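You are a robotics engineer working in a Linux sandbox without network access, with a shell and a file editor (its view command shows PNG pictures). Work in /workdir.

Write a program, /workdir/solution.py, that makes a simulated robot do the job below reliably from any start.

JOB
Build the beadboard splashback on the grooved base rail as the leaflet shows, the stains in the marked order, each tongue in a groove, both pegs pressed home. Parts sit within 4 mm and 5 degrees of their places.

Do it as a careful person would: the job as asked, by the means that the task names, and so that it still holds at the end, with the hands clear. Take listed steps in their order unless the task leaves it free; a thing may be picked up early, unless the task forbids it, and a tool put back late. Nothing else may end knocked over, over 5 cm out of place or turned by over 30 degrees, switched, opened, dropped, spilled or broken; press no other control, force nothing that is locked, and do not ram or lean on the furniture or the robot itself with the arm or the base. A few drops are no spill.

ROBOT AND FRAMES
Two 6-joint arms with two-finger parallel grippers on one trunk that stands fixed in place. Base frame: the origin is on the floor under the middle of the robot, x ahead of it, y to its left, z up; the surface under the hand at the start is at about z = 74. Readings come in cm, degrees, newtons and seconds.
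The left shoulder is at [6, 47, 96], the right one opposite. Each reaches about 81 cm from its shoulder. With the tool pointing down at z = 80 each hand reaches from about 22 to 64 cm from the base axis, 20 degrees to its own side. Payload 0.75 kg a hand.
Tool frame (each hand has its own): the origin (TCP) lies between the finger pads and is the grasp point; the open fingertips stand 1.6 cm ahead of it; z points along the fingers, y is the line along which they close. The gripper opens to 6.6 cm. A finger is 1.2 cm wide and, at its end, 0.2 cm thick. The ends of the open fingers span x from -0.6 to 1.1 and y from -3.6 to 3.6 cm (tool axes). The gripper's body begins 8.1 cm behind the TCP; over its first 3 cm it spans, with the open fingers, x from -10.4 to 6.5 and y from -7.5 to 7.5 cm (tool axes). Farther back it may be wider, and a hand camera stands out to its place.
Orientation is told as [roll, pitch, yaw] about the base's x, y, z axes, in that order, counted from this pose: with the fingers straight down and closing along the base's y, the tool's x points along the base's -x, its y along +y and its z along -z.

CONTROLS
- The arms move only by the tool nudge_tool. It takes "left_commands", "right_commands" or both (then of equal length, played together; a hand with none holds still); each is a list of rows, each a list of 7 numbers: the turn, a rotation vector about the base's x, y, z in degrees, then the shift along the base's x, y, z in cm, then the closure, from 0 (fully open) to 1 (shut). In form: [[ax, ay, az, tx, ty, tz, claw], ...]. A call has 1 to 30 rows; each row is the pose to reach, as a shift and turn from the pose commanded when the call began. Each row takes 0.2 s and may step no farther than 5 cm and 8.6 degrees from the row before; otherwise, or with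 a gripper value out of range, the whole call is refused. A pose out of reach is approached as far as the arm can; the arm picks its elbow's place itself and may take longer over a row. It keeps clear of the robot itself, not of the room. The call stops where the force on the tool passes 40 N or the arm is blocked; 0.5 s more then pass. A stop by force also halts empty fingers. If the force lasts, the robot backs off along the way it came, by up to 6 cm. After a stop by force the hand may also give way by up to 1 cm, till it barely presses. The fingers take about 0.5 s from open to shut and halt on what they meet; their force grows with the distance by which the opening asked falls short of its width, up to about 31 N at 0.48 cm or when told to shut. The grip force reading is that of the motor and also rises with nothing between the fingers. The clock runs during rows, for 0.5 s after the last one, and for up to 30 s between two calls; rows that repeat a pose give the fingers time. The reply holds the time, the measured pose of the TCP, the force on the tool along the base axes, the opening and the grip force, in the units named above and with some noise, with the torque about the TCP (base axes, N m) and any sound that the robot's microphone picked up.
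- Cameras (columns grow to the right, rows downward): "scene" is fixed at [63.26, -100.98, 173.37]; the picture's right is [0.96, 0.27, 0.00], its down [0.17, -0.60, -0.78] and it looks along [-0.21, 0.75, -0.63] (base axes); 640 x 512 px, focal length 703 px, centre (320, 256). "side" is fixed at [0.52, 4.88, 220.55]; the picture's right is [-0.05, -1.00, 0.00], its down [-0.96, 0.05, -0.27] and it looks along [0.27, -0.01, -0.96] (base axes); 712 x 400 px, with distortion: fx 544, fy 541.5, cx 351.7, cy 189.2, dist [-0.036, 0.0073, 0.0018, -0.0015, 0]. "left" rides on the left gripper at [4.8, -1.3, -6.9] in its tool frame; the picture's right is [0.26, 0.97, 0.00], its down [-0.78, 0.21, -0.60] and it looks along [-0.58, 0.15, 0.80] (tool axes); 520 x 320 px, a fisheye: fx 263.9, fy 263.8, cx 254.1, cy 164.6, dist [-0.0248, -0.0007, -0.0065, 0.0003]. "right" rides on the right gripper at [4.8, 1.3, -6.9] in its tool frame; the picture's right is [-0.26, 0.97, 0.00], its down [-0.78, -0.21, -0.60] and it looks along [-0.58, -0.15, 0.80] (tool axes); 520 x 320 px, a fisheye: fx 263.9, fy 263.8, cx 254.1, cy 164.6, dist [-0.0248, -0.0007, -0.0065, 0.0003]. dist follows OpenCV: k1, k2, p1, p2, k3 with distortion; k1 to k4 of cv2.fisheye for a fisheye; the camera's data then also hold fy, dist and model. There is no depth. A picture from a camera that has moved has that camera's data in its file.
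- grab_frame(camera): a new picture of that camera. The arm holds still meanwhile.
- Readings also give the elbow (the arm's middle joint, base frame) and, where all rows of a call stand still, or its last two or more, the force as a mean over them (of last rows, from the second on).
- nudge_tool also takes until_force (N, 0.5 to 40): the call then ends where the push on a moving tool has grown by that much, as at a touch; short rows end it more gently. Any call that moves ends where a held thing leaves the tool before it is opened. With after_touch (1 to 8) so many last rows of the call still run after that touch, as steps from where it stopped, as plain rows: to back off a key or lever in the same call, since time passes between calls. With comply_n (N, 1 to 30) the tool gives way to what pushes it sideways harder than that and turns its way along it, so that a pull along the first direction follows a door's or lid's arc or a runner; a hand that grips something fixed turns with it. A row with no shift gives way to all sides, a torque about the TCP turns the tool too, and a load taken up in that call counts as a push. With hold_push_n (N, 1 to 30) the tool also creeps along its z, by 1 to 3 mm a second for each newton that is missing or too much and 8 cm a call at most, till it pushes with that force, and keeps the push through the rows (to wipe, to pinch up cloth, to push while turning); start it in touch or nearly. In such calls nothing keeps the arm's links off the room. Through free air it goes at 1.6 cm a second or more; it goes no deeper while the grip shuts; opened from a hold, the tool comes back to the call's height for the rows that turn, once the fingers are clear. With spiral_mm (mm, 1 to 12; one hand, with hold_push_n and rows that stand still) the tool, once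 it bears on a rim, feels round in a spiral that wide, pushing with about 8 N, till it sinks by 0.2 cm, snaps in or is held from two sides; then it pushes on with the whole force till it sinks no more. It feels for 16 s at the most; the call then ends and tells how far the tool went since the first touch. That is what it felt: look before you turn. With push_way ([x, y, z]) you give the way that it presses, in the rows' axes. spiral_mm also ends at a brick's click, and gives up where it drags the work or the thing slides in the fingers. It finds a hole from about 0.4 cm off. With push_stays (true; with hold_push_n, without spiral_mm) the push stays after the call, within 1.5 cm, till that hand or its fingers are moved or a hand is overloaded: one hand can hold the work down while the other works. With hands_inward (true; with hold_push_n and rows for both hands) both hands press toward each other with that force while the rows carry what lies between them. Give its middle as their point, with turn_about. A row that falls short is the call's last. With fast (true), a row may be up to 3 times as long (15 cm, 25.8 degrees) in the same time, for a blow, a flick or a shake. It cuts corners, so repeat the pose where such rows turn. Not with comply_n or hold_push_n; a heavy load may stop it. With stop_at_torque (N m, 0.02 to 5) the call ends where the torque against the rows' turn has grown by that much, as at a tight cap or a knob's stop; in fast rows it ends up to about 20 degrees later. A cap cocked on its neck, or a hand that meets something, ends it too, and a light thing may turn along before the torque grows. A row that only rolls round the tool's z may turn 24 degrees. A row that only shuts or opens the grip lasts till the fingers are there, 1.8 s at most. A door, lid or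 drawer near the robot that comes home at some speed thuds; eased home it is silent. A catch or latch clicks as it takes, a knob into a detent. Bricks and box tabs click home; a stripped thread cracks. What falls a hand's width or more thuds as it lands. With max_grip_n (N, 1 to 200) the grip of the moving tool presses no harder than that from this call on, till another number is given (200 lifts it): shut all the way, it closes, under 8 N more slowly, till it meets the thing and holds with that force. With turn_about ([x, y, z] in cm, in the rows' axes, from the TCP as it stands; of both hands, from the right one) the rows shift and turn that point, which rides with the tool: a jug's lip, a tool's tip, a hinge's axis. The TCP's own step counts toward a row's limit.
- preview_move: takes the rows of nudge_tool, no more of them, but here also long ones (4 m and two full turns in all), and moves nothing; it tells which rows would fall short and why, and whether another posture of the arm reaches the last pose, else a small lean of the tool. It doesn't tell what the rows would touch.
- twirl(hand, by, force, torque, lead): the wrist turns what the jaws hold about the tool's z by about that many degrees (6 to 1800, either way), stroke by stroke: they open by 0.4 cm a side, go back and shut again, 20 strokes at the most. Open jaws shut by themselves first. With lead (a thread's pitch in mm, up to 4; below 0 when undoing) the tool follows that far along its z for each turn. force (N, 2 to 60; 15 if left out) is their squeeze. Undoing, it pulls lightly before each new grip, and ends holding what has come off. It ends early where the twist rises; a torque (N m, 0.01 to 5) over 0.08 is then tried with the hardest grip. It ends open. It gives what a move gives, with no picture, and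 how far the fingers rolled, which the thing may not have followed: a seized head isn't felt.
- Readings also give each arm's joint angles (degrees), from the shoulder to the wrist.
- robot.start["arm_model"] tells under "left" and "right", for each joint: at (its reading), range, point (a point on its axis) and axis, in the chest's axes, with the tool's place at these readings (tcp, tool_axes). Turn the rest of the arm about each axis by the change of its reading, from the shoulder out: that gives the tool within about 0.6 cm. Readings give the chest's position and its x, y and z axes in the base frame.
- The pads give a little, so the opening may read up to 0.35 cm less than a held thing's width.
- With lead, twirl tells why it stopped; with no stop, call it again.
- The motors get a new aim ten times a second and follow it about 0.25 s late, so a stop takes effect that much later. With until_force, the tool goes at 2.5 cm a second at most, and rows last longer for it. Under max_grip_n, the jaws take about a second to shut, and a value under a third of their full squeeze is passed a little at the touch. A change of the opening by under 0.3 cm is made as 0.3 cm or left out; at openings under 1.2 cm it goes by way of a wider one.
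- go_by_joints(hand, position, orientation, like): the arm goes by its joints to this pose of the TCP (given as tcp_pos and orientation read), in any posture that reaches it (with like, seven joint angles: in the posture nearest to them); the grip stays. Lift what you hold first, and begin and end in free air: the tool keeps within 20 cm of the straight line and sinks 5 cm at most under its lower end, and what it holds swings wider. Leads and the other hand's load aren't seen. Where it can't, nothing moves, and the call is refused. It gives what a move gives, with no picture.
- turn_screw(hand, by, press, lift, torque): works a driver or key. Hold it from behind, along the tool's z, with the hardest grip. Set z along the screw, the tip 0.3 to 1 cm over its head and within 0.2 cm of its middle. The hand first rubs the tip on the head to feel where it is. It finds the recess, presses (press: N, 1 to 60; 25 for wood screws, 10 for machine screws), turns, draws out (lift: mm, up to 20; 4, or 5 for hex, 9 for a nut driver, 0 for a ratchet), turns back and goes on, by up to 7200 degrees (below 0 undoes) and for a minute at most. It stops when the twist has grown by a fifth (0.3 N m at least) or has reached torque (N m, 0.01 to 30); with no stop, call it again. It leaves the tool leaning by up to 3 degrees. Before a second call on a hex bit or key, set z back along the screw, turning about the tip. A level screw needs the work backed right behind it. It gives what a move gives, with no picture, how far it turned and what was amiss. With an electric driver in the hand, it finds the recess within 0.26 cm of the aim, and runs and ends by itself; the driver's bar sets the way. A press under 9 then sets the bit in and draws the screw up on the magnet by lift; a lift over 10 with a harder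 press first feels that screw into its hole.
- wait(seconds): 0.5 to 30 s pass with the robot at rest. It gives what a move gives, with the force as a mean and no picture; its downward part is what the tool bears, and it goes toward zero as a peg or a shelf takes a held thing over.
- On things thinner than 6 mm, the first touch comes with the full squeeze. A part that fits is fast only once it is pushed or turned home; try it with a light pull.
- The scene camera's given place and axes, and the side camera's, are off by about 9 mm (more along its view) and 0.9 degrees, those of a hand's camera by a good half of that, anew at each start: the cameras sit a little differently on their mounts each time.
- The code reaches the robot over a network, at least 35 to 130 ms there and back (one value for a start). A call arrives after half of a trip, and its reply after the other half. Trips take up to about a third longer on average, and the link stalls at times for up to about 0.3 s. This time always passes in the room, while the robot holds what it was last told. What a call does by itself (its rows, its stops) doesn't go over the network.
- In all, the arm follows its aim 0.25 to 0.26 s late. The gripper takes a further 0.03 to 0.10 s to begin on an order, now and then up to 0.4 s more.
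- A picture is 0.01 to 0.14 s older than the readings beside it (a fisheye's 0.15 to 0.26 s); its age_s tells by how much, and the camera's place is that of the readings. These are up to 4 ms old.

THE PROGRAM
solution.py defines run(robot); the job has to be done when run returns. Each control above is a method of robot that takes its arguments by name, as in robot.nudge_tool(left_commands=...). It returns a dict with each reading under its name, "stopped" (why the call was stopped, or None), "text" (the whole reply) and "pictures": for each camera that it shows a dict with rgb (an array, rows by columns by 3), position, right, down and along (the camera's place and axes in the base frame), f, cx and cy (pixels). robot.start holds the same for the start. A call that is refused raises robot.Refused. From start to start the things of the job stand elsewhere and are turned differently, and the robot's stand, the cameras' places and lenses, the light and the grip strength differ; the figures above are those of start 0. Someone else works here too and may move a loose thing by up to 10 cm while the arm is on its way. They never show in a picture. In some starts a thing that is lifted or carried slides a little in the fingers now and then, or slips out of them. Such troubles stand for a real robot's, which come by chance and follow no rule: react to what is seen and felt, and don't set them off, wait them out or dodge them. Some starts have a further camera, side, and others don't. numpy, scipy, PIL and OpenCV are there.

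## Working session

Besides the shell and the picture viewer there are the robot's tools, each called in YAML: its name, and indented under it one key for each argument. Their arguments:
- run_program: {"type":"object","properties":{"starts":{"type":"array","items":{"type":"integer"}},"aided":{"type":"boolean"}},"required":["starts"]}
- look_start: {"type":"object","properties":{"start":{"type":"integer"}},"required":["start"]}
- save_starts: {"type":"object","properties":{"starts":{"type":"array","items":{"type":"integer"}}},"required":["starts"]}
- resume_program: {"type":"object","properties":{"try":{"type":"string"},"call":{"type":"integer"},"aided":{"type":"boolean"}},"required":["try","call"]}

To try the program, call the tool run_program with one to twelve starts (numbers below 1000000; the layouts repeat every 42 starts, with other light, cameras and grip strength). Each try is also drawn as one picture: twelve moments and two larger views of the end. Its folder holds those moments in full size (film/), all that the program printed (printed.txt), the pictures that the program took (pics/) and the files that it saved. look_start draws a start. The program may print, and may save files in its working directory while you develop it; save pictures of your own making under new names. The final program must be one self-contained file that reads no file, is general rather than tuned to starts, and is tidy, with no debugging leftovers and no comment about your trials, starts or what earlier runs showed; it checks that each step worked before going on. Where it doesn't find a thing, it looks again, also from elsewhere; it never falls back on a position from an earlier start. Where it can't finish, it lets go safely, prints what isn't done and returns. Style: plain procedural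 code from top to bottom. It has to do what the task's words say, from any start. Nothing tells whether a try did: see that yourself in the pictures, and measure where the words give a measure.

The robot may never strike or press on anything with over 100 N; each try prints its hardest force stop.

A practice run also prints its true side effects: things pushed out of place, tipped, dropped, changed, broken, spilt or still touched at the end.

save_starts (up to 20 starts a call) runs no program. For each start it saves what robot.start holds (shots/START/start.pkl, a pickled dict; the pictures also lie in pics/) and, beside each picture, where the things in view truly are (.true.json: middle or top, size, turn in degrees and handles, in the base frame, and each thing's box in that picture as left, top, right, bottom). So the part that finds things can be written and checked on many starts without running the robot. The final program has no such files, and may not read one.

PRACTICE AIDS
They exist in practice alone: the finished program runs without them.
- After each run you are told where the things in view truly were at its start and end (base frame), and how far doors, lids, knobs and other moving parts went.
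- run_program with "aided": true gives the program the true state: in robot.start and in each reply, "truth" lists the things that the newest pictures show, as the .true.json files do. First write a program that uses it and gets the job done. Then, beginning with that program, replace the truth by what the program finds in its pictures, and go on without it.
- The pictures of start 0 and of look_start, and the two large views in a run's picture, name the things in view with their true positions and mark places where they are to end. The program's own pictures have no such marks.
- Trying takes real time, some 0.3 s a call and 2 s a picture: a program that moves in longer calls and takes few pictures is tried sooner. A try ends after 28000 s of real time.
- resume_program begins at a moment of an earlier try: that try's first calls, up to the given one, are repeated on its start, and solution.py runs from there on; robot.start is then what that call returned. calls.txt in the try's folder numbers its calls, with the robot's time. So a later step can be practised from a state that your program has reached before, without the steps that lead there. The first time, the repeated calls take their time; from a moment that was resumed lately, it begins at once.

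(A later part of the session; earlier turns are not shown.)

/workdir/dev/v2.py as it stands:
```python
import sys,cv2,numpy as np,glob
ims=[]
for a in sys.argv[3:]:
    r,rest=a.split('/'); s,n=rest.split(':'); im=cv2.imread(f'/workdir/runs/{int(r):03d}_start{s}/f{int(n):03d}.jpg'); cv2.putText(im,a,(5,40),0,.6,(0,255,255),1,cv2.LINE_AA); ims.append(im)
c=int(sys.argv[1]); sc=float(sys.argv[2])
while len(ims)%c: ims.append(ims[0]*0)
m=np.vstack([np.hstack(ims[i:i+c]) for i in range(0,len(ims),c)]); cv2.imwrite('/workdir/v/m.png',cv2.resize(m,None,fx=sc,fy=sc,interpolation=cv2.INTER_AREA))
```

run_program:
  starts: [210,201,203,205,206,207,208,223,236,240,235,218]

```text
start 210: the program ran to its end; ended at 1622 s after 658 calls; force stops 0; side effects: none; picture: runs/035_start210/film.png
truly, at the start (base frame, cm): bare pine board middle [46.6, 33.1, 82.5], turned -90.0 degrees; honey pine board middle [29.8, -35.5, 82.5], turned -90.0 degrees; bare pine board middle [52.2, -35.5, 82.5], turned -90.0 degrees; honey pine board middle [29.8, 35.5, 82.5], turned -90.0 degrees; walnut pine board middle [41.0, 35.5, 82.5], turned -90.0 degrees; walnut pine board middle [46.6, -37.9, 82.5], turned -90.0 degrees; honey pine board middle [35.4, -37.9, 82.5], turned -90.0 degrees; bare pine board middle [35.4, 33.1, 82.5], turned -90.0 degrees; honey pine board middle [52.2, 35.5, 82.5], turned -90.0 degrees; bare pine board middle [41.0, -35.5, 82.5], turned -90.0 degrees; tongued post middle [29.9, 18.7, 75.3], turned 170.0 degrees; grooved post middle [29.2, -17.0, 75.3], turned -4.0 degrees; cap rail middle [37.5, -1.0, 75.1], turned -90.0 degrees; locking peg middle [45.2, 6.7, 74.8], turned -68.0 degrees; locking peg middle [43.6, -13.2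, 74.8], turned 171.0 degrees
truly, at the end (base frame, cm): bare pine board middle [49.5, 9.9, 84.6], turned -90.0 degrees; honey pine board middle [49.5, 5.5, 84.6], turned -90.0 degrees; bare pine board middle [49.5, -20.9, 84.6], turned -90.0 degrees; honey pine board middle [49.5, 14.3, 84.6], turned -90.0 degrees; walnut pine board middle [49.5, 1.1, 84.6], turned -90.0 degrees; walnut pine board middle [49.5, -3.3, 84.6], turned -90.0 degrees; honey pine board middle [49.5, -7.7, 84.6], turned -90.0 degrees; bare pine board middle [49.5, 18.7, 84.6], turned -90.0 degrees; honey pine board middle [49.5, -16.5, 84.6], turned -90.0 degrees; bare pine board middle [49.5, -12.1, 84.6], turned -90.0 degrees; tongued post middle [49.5, 22.7, 83.8], turned -90.0 degrees; grooved post middle [49.5, -25.0, 83.8], turned -90.0 degrees; cap rail middle [49.5, -1.0, 92.7], turned -90.0 degrees; locking peg middle [49.5, 23.0, 93.1], turned 100.0 degrees; locking peg middle [49.5, -25.0, 93.1], turned -164.0 degrees
The splashback is built.
['154s the peg is no longer where it was', '254s the tongued post slipped out of the fingers', '1555s the peg has turned in the fingers']

start 201: the program ran to its end; ended at 1781 s after 776 calls; force stops 0; side effects: none; picture: runs/035_start201/film.png
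truly, at the start (base frame, cm): bare pine board middle [51.6, 33.1, 82.5], turned -90.0 degrees; honey pine board middle [34.8, -35.5, 82.5], turned -90.0 degrees; bare pine board middle [57.2, -35.5, 82.5], turned -90.0 degrees; honey pine board middle [34.8, 35.5, 82.5], turned -90.0 degrees; walnut pine board middle [46.0, 35.5, 82.5], turned -90.0 degrees; walnut pine board middle [51.6, -37.9, 82.5], turned -90.0 degrees; honey pine board middle [40.4, -37.9, 82.5], turned -90.0 degrees; bare pine board middle [40.4, 33.1, 82.5], turned -90.0 degrees; honey pine board middle [57.2, 35.5, 82.5], turned -90.0 degrees; bare pine board middle [46.0, -35.5, 82.5], turned -90.0 degrees; tongued post middle [33.2, 15.5, 75.3], turned 180.0 degrees; grooved post middle [32.4, -21.3, 75.3], turned -1.0 degrees; cap rail middle [46.1, 1.9, 75.1], turned 95.0 degrees; locking peg middle [63.7, -12.4, 74.8], turned -107.0 degrees; locking peg middle [38.1, -27.8, 74.8], turned -130.0 degrees
truly, at the end (base frame, cm): bare pine board middle [54.5, 9.9, 84.6], turned -90.0 degrees; honey pine board middle [54.5, 5.5, 84.6], turned -90.0 degrees; bare pine board middle [54.5, -20.9, 84.6], turned -90.0 degrees; honey pine board middle [54.5, 14.3, 84.6], turned -90.0 degrees; walnut pine board middle [54.5, 1.1, 84.6], turned -90.0 degrees; walnut pine board middle [54.5, -3.3, 84.6], turned -90.0 degrees; honey pine board middle [54.5, -7.7, 84.6], turned -90.0 degrees; bare pine board middle [54.5, 18.7, 84.6], turned -90.0 degrees; honey pine board middle [54.5, -16.5, 84.6], turned -90.0 degrees; bare pine board middle [54.5, -12.1, 84.6], turned -90.0 degrees; tongued post middle [54.5, 22.7, 83.8], turned -90.0 degrees; grooved post middle [54.5, -24.9, 83.8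], turned -90.0 degrees; cap rail middle [54.5, -1.0, 92.7], turned 90.0 degrees; locking peg middle [54.5, 23.0, 93.1], turned 53.0 degrees; locking peg middle [54.5, -24.9, 93.1], turned -114.0 degrees
The splashback is built.
['274s the arm did not get where it was sent', '1580s the peg misses its hole']

start 203: the program ran to its end; ended at 1384 s after 587 calls; force stops 0; side effects: none; picture: runs/035_start203/film.png
truly, at the start (base frame, cm): bare pine board middle [51.6, 38.1, 82.5], turned -90.0 degrees; honey pine board middle [34.8, -30.5, 82.5], turned -90.0 degrees; bare pine board middle [57.2, -30.5, 82.5], turned -90.0 degrees; honey pine board middle [34.8, 40.5, 82.5], turned -90.0 degrees; walnut pine board middle [46.0, 40.5, 82.5], turned -90.0 degrees; walnut pine board middle [51.6, -32.9, 82.5], turned -90.0 degrees; honey pine board middle [40.4, -32.9, 82.5], turned -90.0 degrees; bare pine board middle [40.4, 38.1, 82.5], turned -90.0 degrees; honey pine board middle [57.2, 40.5, 82.5], turned -90.0 degrees; bare pine board middle [46.0, -30.5, 82.5], turned -90.0 degrees; tongued post middle [31.3, 24.0, 75.3], turned -175.0 degrees; grooved post middle [34.1, -10.8, 75.3], turned -2.0 degrees; cap rail middle [40.8, 7.5, 75.1], turned -89.0 degrees; locking peg middle [46.9, 13.7, 74.8], turned 114.0 degrees; locking peg middle [30.7, -23.3, 74.8], turned 107.0 degrees
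truly, at the end (base frame, cm): bare pine board middle [54.5, 14.9, 84.6], turned -90.0 degrees; honey pine board middle [54.5, 10.5, 84.6], turned -90.0 degrees; bare pine board middle [54.5, -15.9, 84.6], turned -90.0 degrees; honey pine board middle [54.5, 19.3, 84.6], turned -90.0 degrees; walnut pine board middle [54.5, 6.1, 84.6], turned -90.0 degrees; walnut pine board middle [54.5, 1.7, 84.6], turned -90.0 degrees; honey pine board middle [54.5, -2.7, 84.6], turned -90.0 degrees; bare pine board middle [54.5, 23.7, 84.6], turned -90.0 degrees; honey pine board middle [54.5, -11.5, 84.6], turned -90.0 degrees; bare pine board middle [54.5, -7.1, 84.6], turned -90.0 degrees; tongued post middle [54.5, 27.8, 83.8], turned -90.0 degrees; grooved post middle [54.5, -19.9, 83.8], turned -90.0 degrees; cap rail middle [54.5, 4.1, 92.7], turned -90.0 degrees; locking peg middle [54.5, 28.0, 93.1], turned -144.0 degrees; locking peg middle [54.5, -19.9, 93.1], turned -114.0 degrees
The splashback is built.
[]

start 205: the program ran to its end; ended at 1640 s after 715 calls; force stops 0; side effects: none; picture: runs/035_start205/film.png
truly, at the start (base frame, cm): bare pine board middle [51.6, 38.1, 82.5], turned -90.0 degrees; honey pine board middle [34.8, -30.5, 82.5], turned -90.0 degrees; bare pine board middle [57.2, -30.5, 82.5], turned -90.0 degrees; honey pine board middle [34.8, 40.5, 82.5], turned -90.0 degrees; walnut pine board middle [46.0, 40.5, 82.5], turned -90.0 degrees; walnut pine board middle [51.6, -32.9, 82.5], turned -90.0 degrees; honey pine board middle [40.4, -32.9, 82.5], turned -90.0 degrees; bare pine board middle [40.4, 38.1, 82.5], turned -90.0 degrees; honey pine board middle [57.2, 40.5, 82.5], turned -90.0 degrees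; bare pine board middle [46.0, -30.5, 82.5], turned -90.0 degrees; tongued post middle [32.3, 20.9, 75.3], turned 171.0 degrees; grooved post middle [34.2, -16.4, 75.3], turned 10.0 degrees; cap rail middle [43.8, 3.0, 75.1], turned -88.0 degrees; locking peg middle [46.3, 32.5, 74.8], turned 0.0 degrees; locking peg middle [37.7, -3.6, 74.8], turned 62.0 degrees; leaflet middle [74.7, 12.3, 87.3], turned -82.0 degrees
truly, at the end (base frame, cm): bare pine board middle [54.5, 14.9, 84.6], turned -90.0 degrees; honey pine board middle [54.5, 10.5, 84.6], turned -90.0 degrees; bare pine board middle [54.5, -15.9, 84.6], turned -90.0 degrees; honey pine board middle [54.5, 19.3, 84.6], turned -90.0 degrees; walnut pine board middle [54.5, 6.1, 84.6], turned -90.0 degrees; walnut pine board middle [54.5, 1.7, 84.6], turned -90.0 degrees; honey pine board middle [54.5, -2.7, 84.6], turned -90.0 degrees; bare pine board middle [54.5, 23.7, 84.6], turned -90.0 degrees; honey pine board middle [54.5, -11.5, 84.6], turned -90.0 degrees; bare pine board middle [54.5, -7.1, 84.6], turned -90.0 degrees; tongued post middle [54.5, 27.7, 83.8], turned -90.0 degrees; grooved post middle [54.5, -19.9, 83.8], turned -90.0 degrees; cap rail middle [54.5, 4.0, 92.7], turned -90.0 degrees; locking peg middle [54.5, 27.9, 93.1], turned -136.0 degrees; locking peg middle [54.5, -19.9, 93.1], turned 83.0 degrees
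The splashback is built.
['1510s the fingers missed the peg']

start 206: the program ran to its end; ended at 2528 s after 984 calls; force stops 0; side effects: none; picture: runs/035_start206/film.png
truly, at the start (base frame, cm): bare pine board middle [51.6, 38.1, 82.5], turned -90.0 degrees; honey pine board middle [34.8, -30.5, 82.5], turned -90.0 degrees; bare pine board middle [57.2, -30.5, 82.5], turned -90.0 degrees; honey pine board middle [34.8, 40.5, 82.5], turned -90.0 degrees; walnut pine board middle [46.0, 40.5, 82.5], turned -90.0 degrees; walnut pine board middle [51.6, -32.9, 82.5], turned -90.0 degrees; honey pine board middle [40.4, -32.9, 82.5], turned -90.0 degrees; bare pine board middle [40.4, 38.1, 82.5], turned -90.0 degrees; honey pine board middle [57.2, 40.5, 82.5], turned -90.0 degrees; bare pine board middle [46.0, -30.5, 82.5], turned -90.0 degrees; tongued post middle [31.4, 25.6, 75.3], turned -177.0 degrees; grooved post middle [33.0, -15.3, 75.3], turned 4.0 degrees; cap rail middle [43.7, 2.7, 75.1], turned -100.0 degrees; locking peg middle [58.0, 8.0, 74.8], turned -17.0 degrees; locking peg middle [58.2, 13.9, 74.8], turned 2.0 degrees
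truly, at the end (base frame, cm): bare pine board middle [54.5, 14.9, 84.6], turned -90.0 degrees; honey pine board middle [54.5, 10.5, 84.6], turned -90.0 degrees; bare pine board middle [54.5, -15.9, 84.6], turned -90.0 degrees; honey pine board middle [54.5, 19.3, 84.6], turned -90.0 degrees; walnut pine board middle [54.5, 6.1, 84.6], turned -90.0 degrees; walnut pine board middle [54.5, 1.7, 84.6], turned -90.0 degrees; honey pine board middle [54.5, -2.7, 84.6], turned -90.0 degrees; bare pine board middle [54.5, 23.7, 84.6], turned -90.0 degrees; honey pine board middle [54.5, -11.5, 84.6], turned -90.0 degrees; bare pine board middle [54.5, -7.1, 84.6], turned -90.0 degrees; tongued post middle [54.5, 27.7, 83.8], turned -90.0 degrees; grooved post middle [54.5, -19.9, 83.8], turned -90.0 degrees; cap rail middle [54.5, 4.0, 92.7], turned -90.0 degrees; locking peg middle [54.5, -19.9, 93.1], turned -16.0 degrees; locking peg middle [54.5, 27.9, 93.1], turned 21.0 degrees
The splashback is built.
['678s the peg is no longer where it was', '760s the peg is nowhere to be seen']

start 207: the program ran to its end; ended at 1471 s after 512 calls; force stops 0; side effects: none; picture: runs/035_start207/film.png
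truly, at the start (base frame, cm): bare pine board middle [51.6, 28.1, 82.5], turned -90.0 degrees; honey pine board middle [34.8, -40.5, 82.5], turned -90.0 degrees; bare pine board middle [57.2, -40.5, 82.5], turned -90.0 degrees; honey pine board middle [34.8, 30.5, 82.5], turned -90.0 degrees; walnut pine board middle [46.0, 30.5, 82.5], turned -90.0 degrees; walnut pine board middle [51.6, -42.9, 82.5], turned -90.0 degrees; honey pine board middle [40.4, -42.9, 82.5], turned -90.0 degrees; bare pine board middle [40.4, 28.1, 82.5], turned -90.0 degrees; honey pine board middle [57.2, 30.5, 82.5], turned -90.0 degrees; bare pine board middle [46.0, -40.5, 82.5], turned -90.0 degrees; tongued post middle [32.1, 12.7, 75.3], turned -167.0 degrees; grooved post middle [34.7, -22.4, 75.3], turned 0.0 degrees; cap rail middle [44.6, -8.5, 75.1], turned 82.0 degrees; locking peg middle [28.2, -4.2, 74.8], turned 82.0 degrees; locking peg middle [28.8, -27.0, 74.8], turned 117.0 degrees
truly, at the end (base frame, cm): bare pine board middle [54.5, 5.0, 84.6], turned -90.0 degrees; honey pine board middle [54.5, 0.6, 84.6], turned -90.0 degrees; bare pine board middle [54.5, -25.8, 84.6], turned -90.0 degrees; honey pine board middle [54.5, 9.4, 84.6], turned -90.0 degrees; walnut pine board middle [54.5, -3.8, 84.6], turned -90.0 degrees; walnut pine board middle [54.5, -8.2, 84.6], turned -90.0 degrees; honey pine board middle [54.5, -12.6, 84.6], turned -90.0 degrees; bare pine board middle [54.5, 13.8, 84.6], turned -90.0 degrees; honey pine board middle [54.5, -21.4, 84.6], turned -90.0 degrees; bare pine board middle [54.5, -17.0, 84.6], turned -90.0 degrees; tongued post middle [54.5, 17.8, 83.8], turned -90.0 degrees; grooved post middle [34.7, -22.4, 75.3],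 turned 0.0 degrees; cap rail middle [40.5, -9.3, 75.1], turned 93.0 degrees; locking peg middle [28.2, -4.2, 74.8], turned 82.0 degrees; locking peg middle [31.2, -34.7, 74.8], turned 135.0 degrees
Not done: right post, cap, left peg, right peg (the peg is no longer where it was).
['1134s the peg is no longer where it was', '1177s the peg is no longer where it was', '1213s the peg is no longer where it was', '1250s the peg is no longer where it was', '1286s the peg is no longer where it was', '1321s the peg is no longer where it was', '1358s the peg is no longer where it was', '1393s the peg is no longer where it was', '1431s the peg is no longer where it was', '1467s the peg is no longer where it was', '1467s the peg is no longer where it was']

start 208: the program ran to its end; ended at 3002 s after 1342 calls; force stops 0; side effects: none; picture: runs/035_start208/film.png
truly, at the start (base frame, cm): bare pine board middle [51.6, 38.1, 82.5], turned -90.0 degrees; honey pine board middle [34.8, -30.5, 82.5], turned -90.0 degrees; bare pine board middle [57.2, -30.5, 82.5], turned -90.0 degrees; honey pine board middle [34.8, 40.5, 82.5], turned -90.0 degrees; walnut pine board middle [46.0, 40.5, 82.5], turned -90.0 degrees; walnut pine board middle [51.6, -32.9, 82.5], turned -90.0 degrees; honey pine board middle [40.4, -32.9, 82.5], turned -90.0 degrees; bare pine board middle [40.4, 38.1, 82.5], turned -90.0 degrees; honey pine board middle [57.2, 40.5, 82.5], turned -90.0 degrees; bare pine board middle [46.0, -30.5, 82.5], turned -90.0 degrees; tongued post middle [30.3, 23.8, 75.3], turned 177.0 degrees; grooved post middle [31.1, -14.5, 75.3], turned 7.0 degrees; cap rail middle [40.2, 4.4, 75.1], turned -87.0 degrees; locking peg middle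 [47.4, 28.0, 74.8], turned -169.0 degrees; locking peg middle [47.7, 0.5, 74.8], turned -41.0 degrees
truly, at the end (base frame, cm): bare pine board middle [54.5, 14.8, 84.6], turned -90.0 degrees; honey pine board middle [54.5, 10.4, 84.6], turned -90.0 degrees; bare pine board middle [54.5, -16.0, 84.6], turned -90.0 degrees; honey pine board middle [54.5, 19.2, 84.6], turned -90.0 degrees; walnut pine board middle [54.5, 6.0, 84.6], turned -90.0 degrees; walnut pine board middle [54.5, 1.6, 84.6], turned -90.0 degrees; honey pine board middle [54.5, -2.8, 84.6], turned -90.0 degrees; bare pine board middle [54.5, 23.7, 84.6], turned -90.0 degrees; honey pine board middle [54.5, -11.6, 84.6], turned -90.0 degrees; bare pine board middle [54.5, -7.2, 84.6], turned -90.0 degrees; tongued post middle [54.5, 27.7, 83.8], turned -90.0 degrees; grooved post middle [54.5, -19.9, 83.8], turned -90.0 degrees; cap rail middle [54.5, 1.5, 93.2], turned 90.0 degrees; locking peg middle [32.4, 11.9, 74.8], turned -48.0 degrees; locking peg middle [35.3, -8.2, 74.8], turned 39.0 degrees
Not done: cap, left peg, right peg (the cap does not sit down on the posts).
['1166s the grooved post slipped out of the fingers', '1349s the cap slipped out of the fingers', '1510s the cap is not to be seen in its place', '1881s the cap does not sit down on the posts', '2034s the cap does not sit down on the posts', '2190s the cap does not sit down on the posts', '2356s the cap does not sit down on the posts', '2502s the cap does not sit down on the posts', '2672s the cap does not sit down on the posts', '2839s the cap does not sit down on the posts', '2989s the cap doe

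start 223: the program ran to its end; ended at 1650 s after 643 calls; force stops 0; side effects: none; picture: runs/035_start223/film.png
truly, at the start (base frame, cm): bare pine board middle [51.6, 38.1, 82.5], turned -90.0 degrees; honey pine board middle [34.8, -30.5, 82.5], turned -90.0 degrees; bare pine board middle [57.2, -30.5, 82.5], turned -90.0 degrees; honey pine board middle [34.8, 40.5, 82.5], turned -90.0 degrees; walnut pine board middle [46.0, 40.5, 82.5], turned -90.0 degrees; walnut pine board middle [51.6, -32.9, 82.5], turned -90.0 degrees; honey pine board middle [40.4, -32.9, 82.5], turned -90.0 degrees; bare pine board middle [40.4, 38.1, 82.5], turned -90.0 degrees; honey pine board middle [57.2, 40.5, 82.5], turned -90.0 degrees; bare pine board middle [46.0, -30.5, 82.5], turned -90.0 degrees; tongued post middle [31.0, 19.3, 75.3], turned 179.0 degrees; grooved post middle [32.4, -14.2, 75.3], turned -2.0 degrees; cap rail middle [43.3, 2.8, 75.1], turned -98.0 degrees; locking peg middle [51.2, -5.1, 74.8], turned 89.0 degrees; locking peg middle [31.1, -26.7, 74.8], turned 23.0 degrees
truly, at the end (base frame, cm): bare pine board middle [54.5, 14.9, 84.6], turned -90.0 degrees; honey pine board middle [54.5, 10.5, 84.6], turned -90.0 degrees; bare pine board middle [54.5, -15.9, 84.6], turned -90.0 degrees; honey pine board middle [54.5, 19.3, 84.6], turned -90.0 degrees; walnut pine board middle [54.5, 6.1, 84.6], turned -90.0 degrees; walnut pine board middle [54.5, 1.7, 84.6], turned -90.0 degrees; honey pine board middle [54.5, -2.7, 84.6], turned -90.0 degrees; bare pine board middle [54.5, 23.7, 84.6], turned -90.0 degrees; honey pine board middle [54.5, -11.5, 84.6], turned -90.0 degrees; bare pine board middle [54.5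, -7.1, 84.6], turned -90.0 degrees; tongued post middle [54.5, 27.7, 83.8], turned -90.0 degrees; grooved post middle [54.5, -19.9, 83.8], turned -90.0 degrees; cap rail middle [54.5, 4.0, 92.7], turned -90.0 degrees; locking peg middle [54.5, 27.9, 93.1], turned -178.0 degrees; locking peg middle [54.5, -19.9, 93.1], turned 155.0 degrees
The splashback is built.
['1254s the grooved post slipped out of the fingers']

start 236: the program ran to its end; ended at 1804 s after 748 calls; force stops 1, the hardest at 48 N; side effects: none; picture: runs/035_start236/film.png
truly, at the start (base frame, cm): bare pine board middle [46.6, 43.1, 82.5], turned -90.0 degrees; honey pine board middle [29.8, -25.5, 82.5], turned -90.0 degrees; bare pine board middle [52.2, -25.5, 82.5], turned -90.0 degrees; honey pine board middle [29.8, 45.5, 82.5], turned -90.0 degrees; walnut pine board middle [41.0, 45.5, 82.5], turned -90.0 degrees; walnut pine board middle [46.6, -27.9, 82.5], turned -90.0 degrees; honey pine board middle [35.4, -27.9, 82.5], turned -90.0 degrees; bare pine board middle [35.4, 43.1, 82.5], turned -90.0 degrees; honey pine board middle [52.2, 45.5, 82.5], turned -90.0 degrees; bare pine board middle [41.0, -25.5, 82.5], turned -90.0 degrees; tongued post middle [41.2, 19.1, 75.3], turned -176.0 degrees; grooved post middle [33.6, -5.4, 75.3], turned 0.0 degrees; cap rail middle [62.1, 21.0, 75.1], turned -91.0 degrees; locking peg middle [53.4, 31.5, 74.8], turned -169.0 degrees; locking peg middle [53.3, 25.8, 75.1], turned -115.0 degrees
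truly, at the end (base frame, cm): bare pine board middle [49.5, 19.9, 84.6], turned -90.0 degrees; honey pine board middle [49.5, 15.5, 84.6], turned -90.0 degrees; bare pine board middle [49.5, -10.9, 84.6], turned -90.0 degrees; honey pine board middle [49.5, 24.3, 84.6], turned -90.0 degrees; walnut pine board middle [49.5, 11.1, 84.6], turned -90.0 degrees; walnut pine board middle [49.5, 6.7, 84.6], turned -90.0 degrees; honey pine board middle [49.5, 2.3, 84.6], turned -90.0 degrees; bare pine board middle [49.5, 28.7, 84.6], turned -90.0 degrees; honey pine board middle [49.5, -6.5, 84.6], turned -90.0 degrees; bare pine board middle [49.5, -2.1, 84.6], turned -90.0 degrees; tongued post middle [49.5, 33.2, 83.8], turned 90.0 degrees; grooved post middle [49.5, -14.9, 83.8], turned -90.0 degrees; cap rail middle [49.5, 9.0, 92.7], turned -90.0 degrees; locking peg middle [49.5, 33.0, 93.1], turned -61.0 degrees; locking peg middle [49.5, -14.9, 93.1], turned 33.0 degrees
The splashback is built.
[]

start 240: the program ran to its end; ended at 1662 s after 682 calls; force stops 0; side effects: none; picture: runs/035_start240/film.png
truly, at the start (base frame, cm): bare pine board middle [51.6, 28.1, 82.5], turned -90.0 degrees; honey pine board middle [34.8, -40.5, 82.5], turned -90.0 degrees; bare pine board middle [57.2, -40.5, 82.5], turned -90.0 degrees; honey pine board middle [34.8, 30.5, 82.5], turned -90.0 degrees; walnut pine board middle [46.0, 30.5, 82.5], turned -90.0 degrees; walnut pine board middle [51.6, -42.9, 82.5], turned -90.0 degrees; honey pine board middle [40.4, -42.9, 82.5], turned -90.0 degrees; bare pine board middle [40.4, 28.1, 82.5], turned -90.0 degrees; honey pine board middle [57.2, 30.5, 82.5], turned -90.0 degrees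; bare pine board middle [46.0, -40.5, 82.5], turned -90.0 degrees; tongued post middle [31.4, 9.9, 75.3], turned -171.0 degrees; grooved post middle [37.2, -20.4, 75.3], turned 27.0 degrees; cap rail middle [65.5, -24.6, 75.1], turned -86.0 degrees; locking peg middle [50.6, 10.4, 74.8], turned 143.0 degrees; locking peg middle [44.9, 14.8, 74.8], turned 145.0 degrees
truly, at the end (base frame, cm): bare pine board middle [54.5, 4.9, 84.6], turned -90.0 degrees; honey pine board middle [54.5, 0.5, 84.6], turned -90.0 degrees; bare pine board middle [54.5, -25.9, 84.6], turned -90.0 degrees; honey pine board middle [54.5, 9.3, 84.6], turned -90.0 degrees; walnut pine board middle [54.5, -3.9, 84.6], turned -90.0 degrees; walnut pine board middle [54.5, -8.3, 84.6], turned -90.0 degrees; honey pine board middle [54.5, -12.7, 84.6], turned -90.0 degrees; bare pine board middle [54.5, 13.7, 84.6], turned -90.0 degrees; honey pine board middle [54.5, -21.5, 84.6], turned -90.0 degrees; bare pine board middle [54.5, -17.1, 84.6], turned -90.0 degrees; tongued post middle [54.5, 17.7, 83.8], turned -90.0 degrees; grooved post middle [54.5, -29.9, 83.8], turned -90.0 degrees; cap rail middle [54.5, -6.0, 92.7], turned -90.0 degrees; locking peg middle [54.5, -29.9, 93.1], turned -138.0 degrees; locking peg middle [54.5, 17.9, 93.2], turned -154.0 degrees
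The splashback is built.
[]

start 235: the program ran to its end; ended at 2153 s after 889 calls; force stops 0; side effects: none; picture: runs/035_start235/film.png
truly, at the start (base frame, cm): bare pine board middle [51.6, 23.1, 82.5], turned -90.0 degrees; honey pine board middle [34.8, -45.5, 82.5], turned -90.0 degrees; bare pine board middle [57.2, -45.5, 82.5], turned -90.0 degrees; honey pine board middle [34.8, 25.5, 82.5], turned -90.0 degrees; walnut pine board middle [46.0, 25.5, 82.5], turned -90.0 degrees; walnut pine board middle [51.6, -47.9, 82.5], turned -90.0 degrees; honey pine board middle [40.4, -47.9, 82.5], turned -90.0 degrees; bare pine board middle [40.4, 23.1, 82.5], turned -90.0 degrees; honey pine board middle [57.2, 25.5, 82.5], turned -90.0 degrees; bare pine board middle [46.0, -45.5, 82.5], turned -90.0 degrees; tongued post middle [30.8, 7.1, 75.3], turned 176.0 degrees; grooved post middle [34.1, -27.4, 75.3], turned 3.0 degrees; cap rail middle [42.0, -10.2, 75.1], turned -89.0 degrees; locking peg middle [58.8, -14.5, 74.8], turned 123.0 degrees; locking peg middle [60.7, -2.8, 74.8], turned -170.0 degrees
truly, at the end (base frame, cm): bare pine board middle [54.5, -0.1, 84.6], turned -90.0 degrees; honey pine board middle [54.5, -4.5, 84.6], turned -90.0 degrees; bare pine board middle [54.5, -30.9, 84.6], turned -90.0 degrees; honey pine board middle [54.5, 4.3, 84.6], turned -90.0 degrees; walnut pine board middle [54.5, -8.9, 84.6], turned -90.0 degrees; walnut pine board middle [54.5, -13.3, 84.6], turned -90.0 degrees; honey pine board middle [54.5, -17.7, 84.6], turned -90.0 degrees; bare pine board middle [54.5, 8.7, 84.6], turned -90.0 degrees; honey pine board middle [54.5, -26.5, 84.6], turned -90.0 degrees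; bare pine board middle [54.5, -22.1, 84.6], turned -90.0 degrees; tongued post middle [54.5, 12.7, 83.8], turned -90.0 degrees; grooved post middle [54.5, -34.9, 83.8], turned -90.0 degrees; cap rail middle [54.5, -11.0, 92.7], turned -90.0 degrees; locking peg middle [54.5, -34.9, 93.1], turned -124.0 degrees; locking peg middle [54.5, 13.0, 93.1], turned 169.0 degrees
The splashback is built.
['697s the tongued post does not stand upright in its mortise', '765s the arm did not get where it was sent']

start 218: the program ran to its end; ended at 2134 s after 832 calls; force stops 0; side effects: none; picture: runs/035_start218/film.png
truly, at the start (base frame, cm): bare pine board middle [51.6, 38.1, 82.5], turned -90.0 degrees; honey pine board middle [34.8, -30.5, 82.5], turned -90.0 degrees; bare pine board middle [57.2, -30.5, 82.5], turned -90.0 degrees; honey pine board middle [34.8, 40.5, 82.5], turned -90.0 degrees; walnut pine board middle [46.0, 40.5, 82.5], turned -90.0 degrees; walnut pine board middle [51.6, -32.9, 82.5], turned -90.0 degrees; honey pine board middle [40.4, -32.9, 82.5], turned -90.0 degrees; bare pine board middle [40.4, 38.1, 82.5], turned -90.0 degrees; honey pine board middle [57.2, 40.5, 82.5], turned -90.0 degrees; bare pine board middle [46.0, -30.5, 82.5], turned -90.0 degrees; tongued post middle [31.2, 20.1, 75.3], turned -173.0 degrees; grooved post middle [34.2, -11.2, 75.3], turned 9.0 degrees; cap rail middle [43.1, 2.6, 75.1], turned -86.0 degrees; locking peg middle [67.6, 8.7, 74.8], turned 178.0 degrees; locking peg middle [58.2, 0.9, 74.8], turned 124.0 degrees
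truly, at the end (base frame, cm): bare pine board middle [54.5, 14.9, 84.6], turned -90.0 degrees; honey pine board middle [54.5, 10.5, 84.6], turned -90.0 degrees; bare pine board middle [54.5, -15.9, 84.6], turned -90.0 degrees; honey pine board middle [54.5, 19.3, 84.6], turned -90.0 degrees; walnut pine board middle [54.5, 6.1, 84.6], turned -90.0 degrees; walnut pine board middle [54.5, 1.7, 84.6], turned -90.0 degrees; honey pine board middle [54.5, -2.7, 84.6], turned -90.0 degrees; bare pine board middle [54.5, 23.7, 84.6], turned -90.0 degrees; honey pine board middle [54.5, -11.5, 84.6], turned -90.0 degrees; bare pine board middle [54.5, -7.1, 84.6], turned -90.0 degrees; tongued post middle [54.5, 27.7, 83.8], turned -90.0 degrees; grooved post middle [54.5, -19.9, 83.8], turned -90.0 degrees; cap rail middle [54.5, 4.0, 92.7], turned -90.0 degrees; locking peg middle [54.5, 28.0, 93.1], turned -67.0 degrees; locking peg middle [54.5, -19.9, 93.1], turned -115.0 degrees
The splashback is built.
[]
```

```bash
cd /workdir; cat runs/035_start236/log.txt | cut -c1-200 | awk -F'[[s]' '$2<=760' | grep -v "  wood\|  shut" | head -120
```

```text
[0s c0] > build .
[55s c26] find cap@[-12.   12.7   1.1] True [0. 0. 1.] [1]
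[55s c26] find grooved post@[ 14.3 -15.9   1.3] True [0. 1. 0.] [2]
[55s c26] find grooved post@[-10.1  -8.    1.3] True [0. 1. 0.] [3]
[55s c26] find peg@[-16.8   3.9   0.8] True [-0.  1. -0.] [4]
[55s c26] find peg@[-22.4   4.    0.8] True [ 0.  1. -0.] [5]
[69s c28] saved s01
[69s c28] > settle_groove grooved post@[ 14.3 -15.9   1.3]
[71s c30] fit grooved post table [6] 0.97 L118 [ 0.04 -0.02  0.03  0.01 -0.03 -0.01]
[71s c30] groove -1.0 0.4519806 7
[71s c30] saved s02
[71s c30] > settle_tongue tongued post@[-10.1  -8.    1.3]
[76s c32] fit tongued post table [8] 0.67 L104 [ 0.13  0.   -0.03  0.   -0.22  0.01]
[76s c32] fit tongued post table [9] 0.66 L104 [ 0.14  0.   -0.03  0.   -0.2   0.  ]
[80s c34] fit tongued post table [10] 0.68 L102 [0.   0.   0.   0.   0.47 0.01]
[80s c34] fit tongued post table [11] 0.70 L102 [0.   0.   0.   0.   0.46 0.01]
[80s c34] fit tongued post table [12, 13] 0.68 L207 [-0.    0.   -0.    0.01 -0.15  0.01]
[80s c34] fit tongued post table [14, 15] 0.69 L206 [-0.03 -0.01 -0.    0.01  0.8  -0.02]
[80s c34] turned True
[80s c34] marks ['bare', 'honey', 'bare', 'honey', 'walnut', 'walnut', 'honey', 'bare', 'honey', 'bare']
[80s c34] things fixture@[-0. -0.  0.]:fixed board/honey@[-36.5 -19.7   8.5]:rack board/bare@[-34.1 -14.1   8.5]:rack board/walnut@[-36.5  -8.5   8.5]:rack board/bare@[-34.1  -2.9   8.5]:rack board/ho
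[80s c34] saved s03
[80s c34] > park_cap cap@[-12.   12.7   1.1]
[80s c34] > park_post grooved post@[ 14.4 -15.9   1.3] .
[80s c34] > lay_down grooved post@[ 14.4 -15.9   1.3] . .
[98s c35] > pick_up right grooved post@[ 14.4 -15.9   1.3] .
[104s c38] fit grooved post table [16] 0.99 L97 [-0.    0.01  0.05 -0.02 -0.01  0.01]
[130s c50] fit grooved post table [17] 0.99 L99 [ 0.14  0.01  0.08 -0.01 -0.97  0.  ]
[130s c50] > lay_down cap@[-12.   12.7   1.1] . .
[137s c51] > pick_up left cap@[-12.   12.7   1.1] .
[156s c56] fit cap table [18] 0.81 L70 [-0.    0.03  0.    0.   -0.02 -0.01]
[180s c68] fit cap table [19] 0.77 L71 [ 0.   -0.04 -0.   -0.    0.01 -0.1 ]
[180s c68] fit cap table [20] 0.79 L72 [ 0.01 -0.04 -0.   -0.    0.01 -0.1 ]
[180s c68] saved s04
[180s c68] > sweep_peg board/honey@[-36.5 -19.7   8.5] peg@[-16.8   3.9   0.8]
[186s c69] > pick_up left board/honey@[-36.5 -19.7   8.5] .
[198s c73] fit board rack [21] 0.95 L55 [-0.03  0.03  0.   -0.1  -0.06  0.08]
[220s c82] fit board hand [22, 23] 0.79 L173 [ 0.1   0.08  0.04 -0.28 -0.03 -0.18]
[220s c82] fit board hand [24, 25] 0.78 L173 [ 0.11  0.07  0.05 -0.3  -0.07 -0.23]
[220s c82] fit board hand [26, 27] 0.79 L173 [ 0.1   0.07  0.05 -0.28  0.02 -0.2 ]
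[244s c88] > search peg@[-10.5   4.2   8.3]
[266s c95] find peg@[-10.5   4.2   8.3] False [-0.  0.  1.] [28]
[324s c121] find peg@[-10.5  16.8   0.8] True [ 0.  1. -0.] [29]
[324s c121] > rack_again board/honey@[-24.6  -3.1  37.8]
[337s c125] fit board hand [30, 31] 0.83 L109 [-0.08  0.05 -0.03  0.11  0.3   0.18]
[349s c132]   follow True [-0.02  0.09  0.07 -0.09 -0.03  0.06] [ 1.3 -0.9  4.1]
[349s c133] fit board hand [32] 0.93 L42 [-0.02  0.   -0.04  0.06 -0.74 -0.24]
[353s c135] > park_peg peg@[-10.5  16.8   0.8]
[353s c135] > lay_down peg@[-10.5  16.8   0.8] . . .
[367s c137]   peggrasp 15 6 -40
[367s c137] > pick_up left peg@[-10.5  16.8   0.8] .
[377s c141] fit peg table [33] 0.98 L40 [ 0.09  0.   -0.18  0.01 -0.6   0.  ]
[402s c154] fit peg table [34] 0.21 L35 [-0.1  -0.    0.02 -0.    0.12 -0.  ]
[402s c154] fit peg table [35] 0.96 L35 [  0.37  -0.    -1.84  -0.   -13.06   0.  ]
[402s c154] saved s05
[402s c154] > sweep_peg board/honey@[-36.5 -19.7   8.5] peg@[-22.4   4.    0.8]
[409s c155] > pick_up left board/honey@[-36.5 -19.7   8.5] .
[419s c159] fit board rack [36] 0.93 L30 [ 0.06 -0.04 -0.   -0.16  0.08  0.22]
[442s c169] fit board hand [37, 38] 0.71 L142 [-0.13  0.15  0.01 -0.12  0.01 -0.8 ]
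[442s c169] fit board hand [39, 40] 0.71 L142 [-0.21  0.16 -0.01 -0.05  0.59 -0.73]
[442s c169] fit board hand [41, 42] 0.60 L137 [ 0.72  0.05  0.25 -0.2   1.83 -1.2 ]
[457s c173] > search peg@[-17.1   4.2   8.3]
[480s c181] find peg@[-14.4   3.9   0.8] True [-0.  1.  0.] [43]
[480s c181] > rack_again board/honey@[-9.7 11.1 17.5]
[499s c187] fit board hand [44, 45] 0.78 L111 [-0.47 -0.03 -0.1  -0.56  4.55  0.59]
[499s c187] fit board hand [46, 47] 0.78 L111 [-0.5  -0.02 -0.1  -0.46  4.83  0.7 ]
[499s c187] fit board hand [48, 49] 0.78 L110 [-0.51 -0.02 -0.1  -0.43  4.86  0.67]
[513s c194]   follow True [-0.03  0.14  0.07 -0.07  0.07 -0.18] [1.6 0.4 2.7]
[513s c195] fit board hand [50] 0.91 L45 [ 0.01  0.   -0.01  0.08 -0.81 -0.15]
[516s c197] > park_peg peg@[-14.4   3.9   0.8]
[516s c197] > lay_down peg@[-14.4   3.9   0.8] . . .
[528s c199]   peggrasp 90 0 10
[528s c199] > pick_up left peg@[-14.4   3.9   0.8] .
[534s c202] fit peg table [51] 0.86 L53 [ 0.04  0.   -0.01 -0.    1.13 -0.  ]
[560s c215] fit peg table [52] 0.88 L53 [ 0.14 -0.   -0.12 -0.    1.24  0.  ]
[560s c215] saved s06
[560s c215] > stand_post tongued post@[-10.   -8.4   1.3] -1
[566s c216] > pick_up left tongued post@[-10.   -8.4   1.3] .
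[571s c219] fit tongued post table [53] 0.69 L113 [ 0.35  0.    0.11  0.01 -0.41  0.02]
[571s c219] fit tongued post table [54] 0.71 L113 [ 0.35  0.    0.12  0.01 -0.42  0.02]
[601s c229] fit tongued post hand [55, 56] 0.50 L157 [ 0.13  0.44 -0.03 -2.94 -0.91  0.28]
[601s c229] fit tongued post hand [57, 58] 0.49 L154 [ 0.11  0.55 -0.01 -3.88 -0.99  0.41]
[601s c229] fit tongued post hand [59, 60] 0.46 L154 [ 0.09  0.65 -0.04 -4.44 -0.99  0.44]
[601s c229] fit tongued post hand [61, 62] 0.54 L166 [ 0.21 -0.2   0.01  1.29  1.41  1.59]
[601s c229] fit tongued post hand [63, 64] 0.50 L188 [ 0.34 -0.37  0.1   1.08  1.32  6.81]
[601s c229] fit tongued post hand [65, 66] 0.53 L167 [ 0.23 -0.25 -1.4   0.94  1.11  2.34]
[601s c229] fit tongued post hand [67, 68] 0.39 L195 [ 0.09 -0.09  0.44  0.91  0.93 -0.93]
[601s c229] fit tongued post hand [69, 70] 0.44 L150 [ 0.35 -0.38 -0.75 -0.94 -0.23  3.83]
[601s c229] fit tongued post hand [71, 72] 0.50 L181 [ 0.23 -0.23  0.03  2.2   1.62  6.94]
[601s c229] fit tongued post hand [73, 74] 0.35 L138 [ 0.34 -0.36 -1.21 -1.23 -0.34  3.57]
[610s c233]   follow False [ 0.29  0.09  0.69  0.07 -1.38 -0.11] [-0.5  0.5  8.8]
[610s c234] fit tongued post hand [75] 0.52 L55 [-0.    0.16 -0.25 -1.18  0.57 -0.24]
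[610s c234] fit tongued post hand [76] 0.52 L57 [ 0.01  0.38 -0.28 -0.3  -0.02  0.04]
[610s c234] fit tongued post hand [77] 0.48 L56 [-0.01  0.18 -0.27 -2.03  0.16 -0.03]
[613s c237] fit tongued post panel [78] 0.59 L91 [ 0.06  0.02  0.07 -0.09 -0.11  0.01]
[613s c237] fit tongued post panel [79] 0.61 L92 [ 0.06  0.02  0.09 -0.14 -0.15  0.07]
[613s c237] inspect tongued post [0.06 0.07 0.14]
[613s c237] saved s07
[613s c237] > set_board board/bare@[-34.1 -14.1   8.5] 0
[627s c239] > pick_up left board/bare@[-34.1 -14.1   8.5] .
[637s c243] fit board rack [80] 0.94 L37 [ 0.08 -0.    0.   -0.39  0.11 -0.21]
[655s c251] fit board hand [81, 82] 0.91 L165 [-0.04 -0.04 -0.53 -0.16 -0.02 -0.18]
[662s c255]   follow True [ 0.13  0.09  0.19  0.18 -0.26 -0.32] [ 3.4 -1.3 10.6]
[662s c256] fit board hand [83] 0.99 L70 [-0.07 -0.01 -0.02 -0.1   0.49 -0.01]
[665s c258] > push_board board/bare@[-18.5   0.1  10.7] . 2.4 0.5
[682s c262]   come_up left 0.18 [ 8.5 -8.9 -5. ]
[688s c263]   rub 0.7322285888217043 11.43336055297258
[695s c267] fit board panel [84] 0.87 L87 [ 0.07  0.04  0.06 -0.26 -0.19 -0.  ]
[695s c267] inspect board [0.08 0.06 0.32]
[695s c267] saved s08
[695s c267] > set_board board/honey@[-36.5 -19.7   8.5] 1
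[695s c267] > pick_up left board/honey@[-36.5 -19.7   8.5] .
[703s c270] fit board rack [85] 0.93 L38 [ 0.13 -0.04  0.   -0.1   0.19 -0.07]
[721s c278] fit board hand [86, 87] 0.91 L174 [ 0.04  0.01  0.04  0.13 -0.05 -0.5 ]
[728s c282]   follow True [-0.1   0.01  0.19  0.29 -0.08 -0.31] [ 0.7 -0.9  6.2]
[728s c283] fit board hand [88] 0.94 L74 [-0.01  0.01 -0.13  0.07  0.04 -0.44]
[731s c285] > push_board board/honey@[-13.9  -0.1  10.6] . 2.4 0.5
[748s c290]   come_up left 0.15 [ 6.7 -9.  -4.1]
[755s c291]   rub 0.36167085005122895 14.179946103985134
```

```bash
cd /workdir; python3 dev/v2.py 3 0.85 35/236:3 35/236:12 35/236:13 35/236:14 35/236:15 35/236:53 35/236:55 35/236:56 35/236:78; grep -h -B7 "turned " runs/03[45]_start*/log.txt | grep "\[[0-9]*, [0-9]*\] " | awk '{print $(8+0), $9}' | tr '\n' ' ' | sed 's/[0-9]*\] //g' | fold -w 200
```

```text
1.00 0.56 0.98 0.77 0.95 0.73 0.68 0.50 0.96 0.74 0.91 0.75 0.96 0.77 0.91 0.74 0.92 0.72 0.98 0.75 0.97 0.81 0.87 0.74 0.86 0.69 0.84 0.70 0.95 0.76 0.96 0.76 0.95 0.75 0.94 0.75 0.95 0.77 0.91 0.73 
0.95 0.74 0.91 0.73 0.96 0.68 0.93 0.76 0.68 0.69 0.92 0.74 
```

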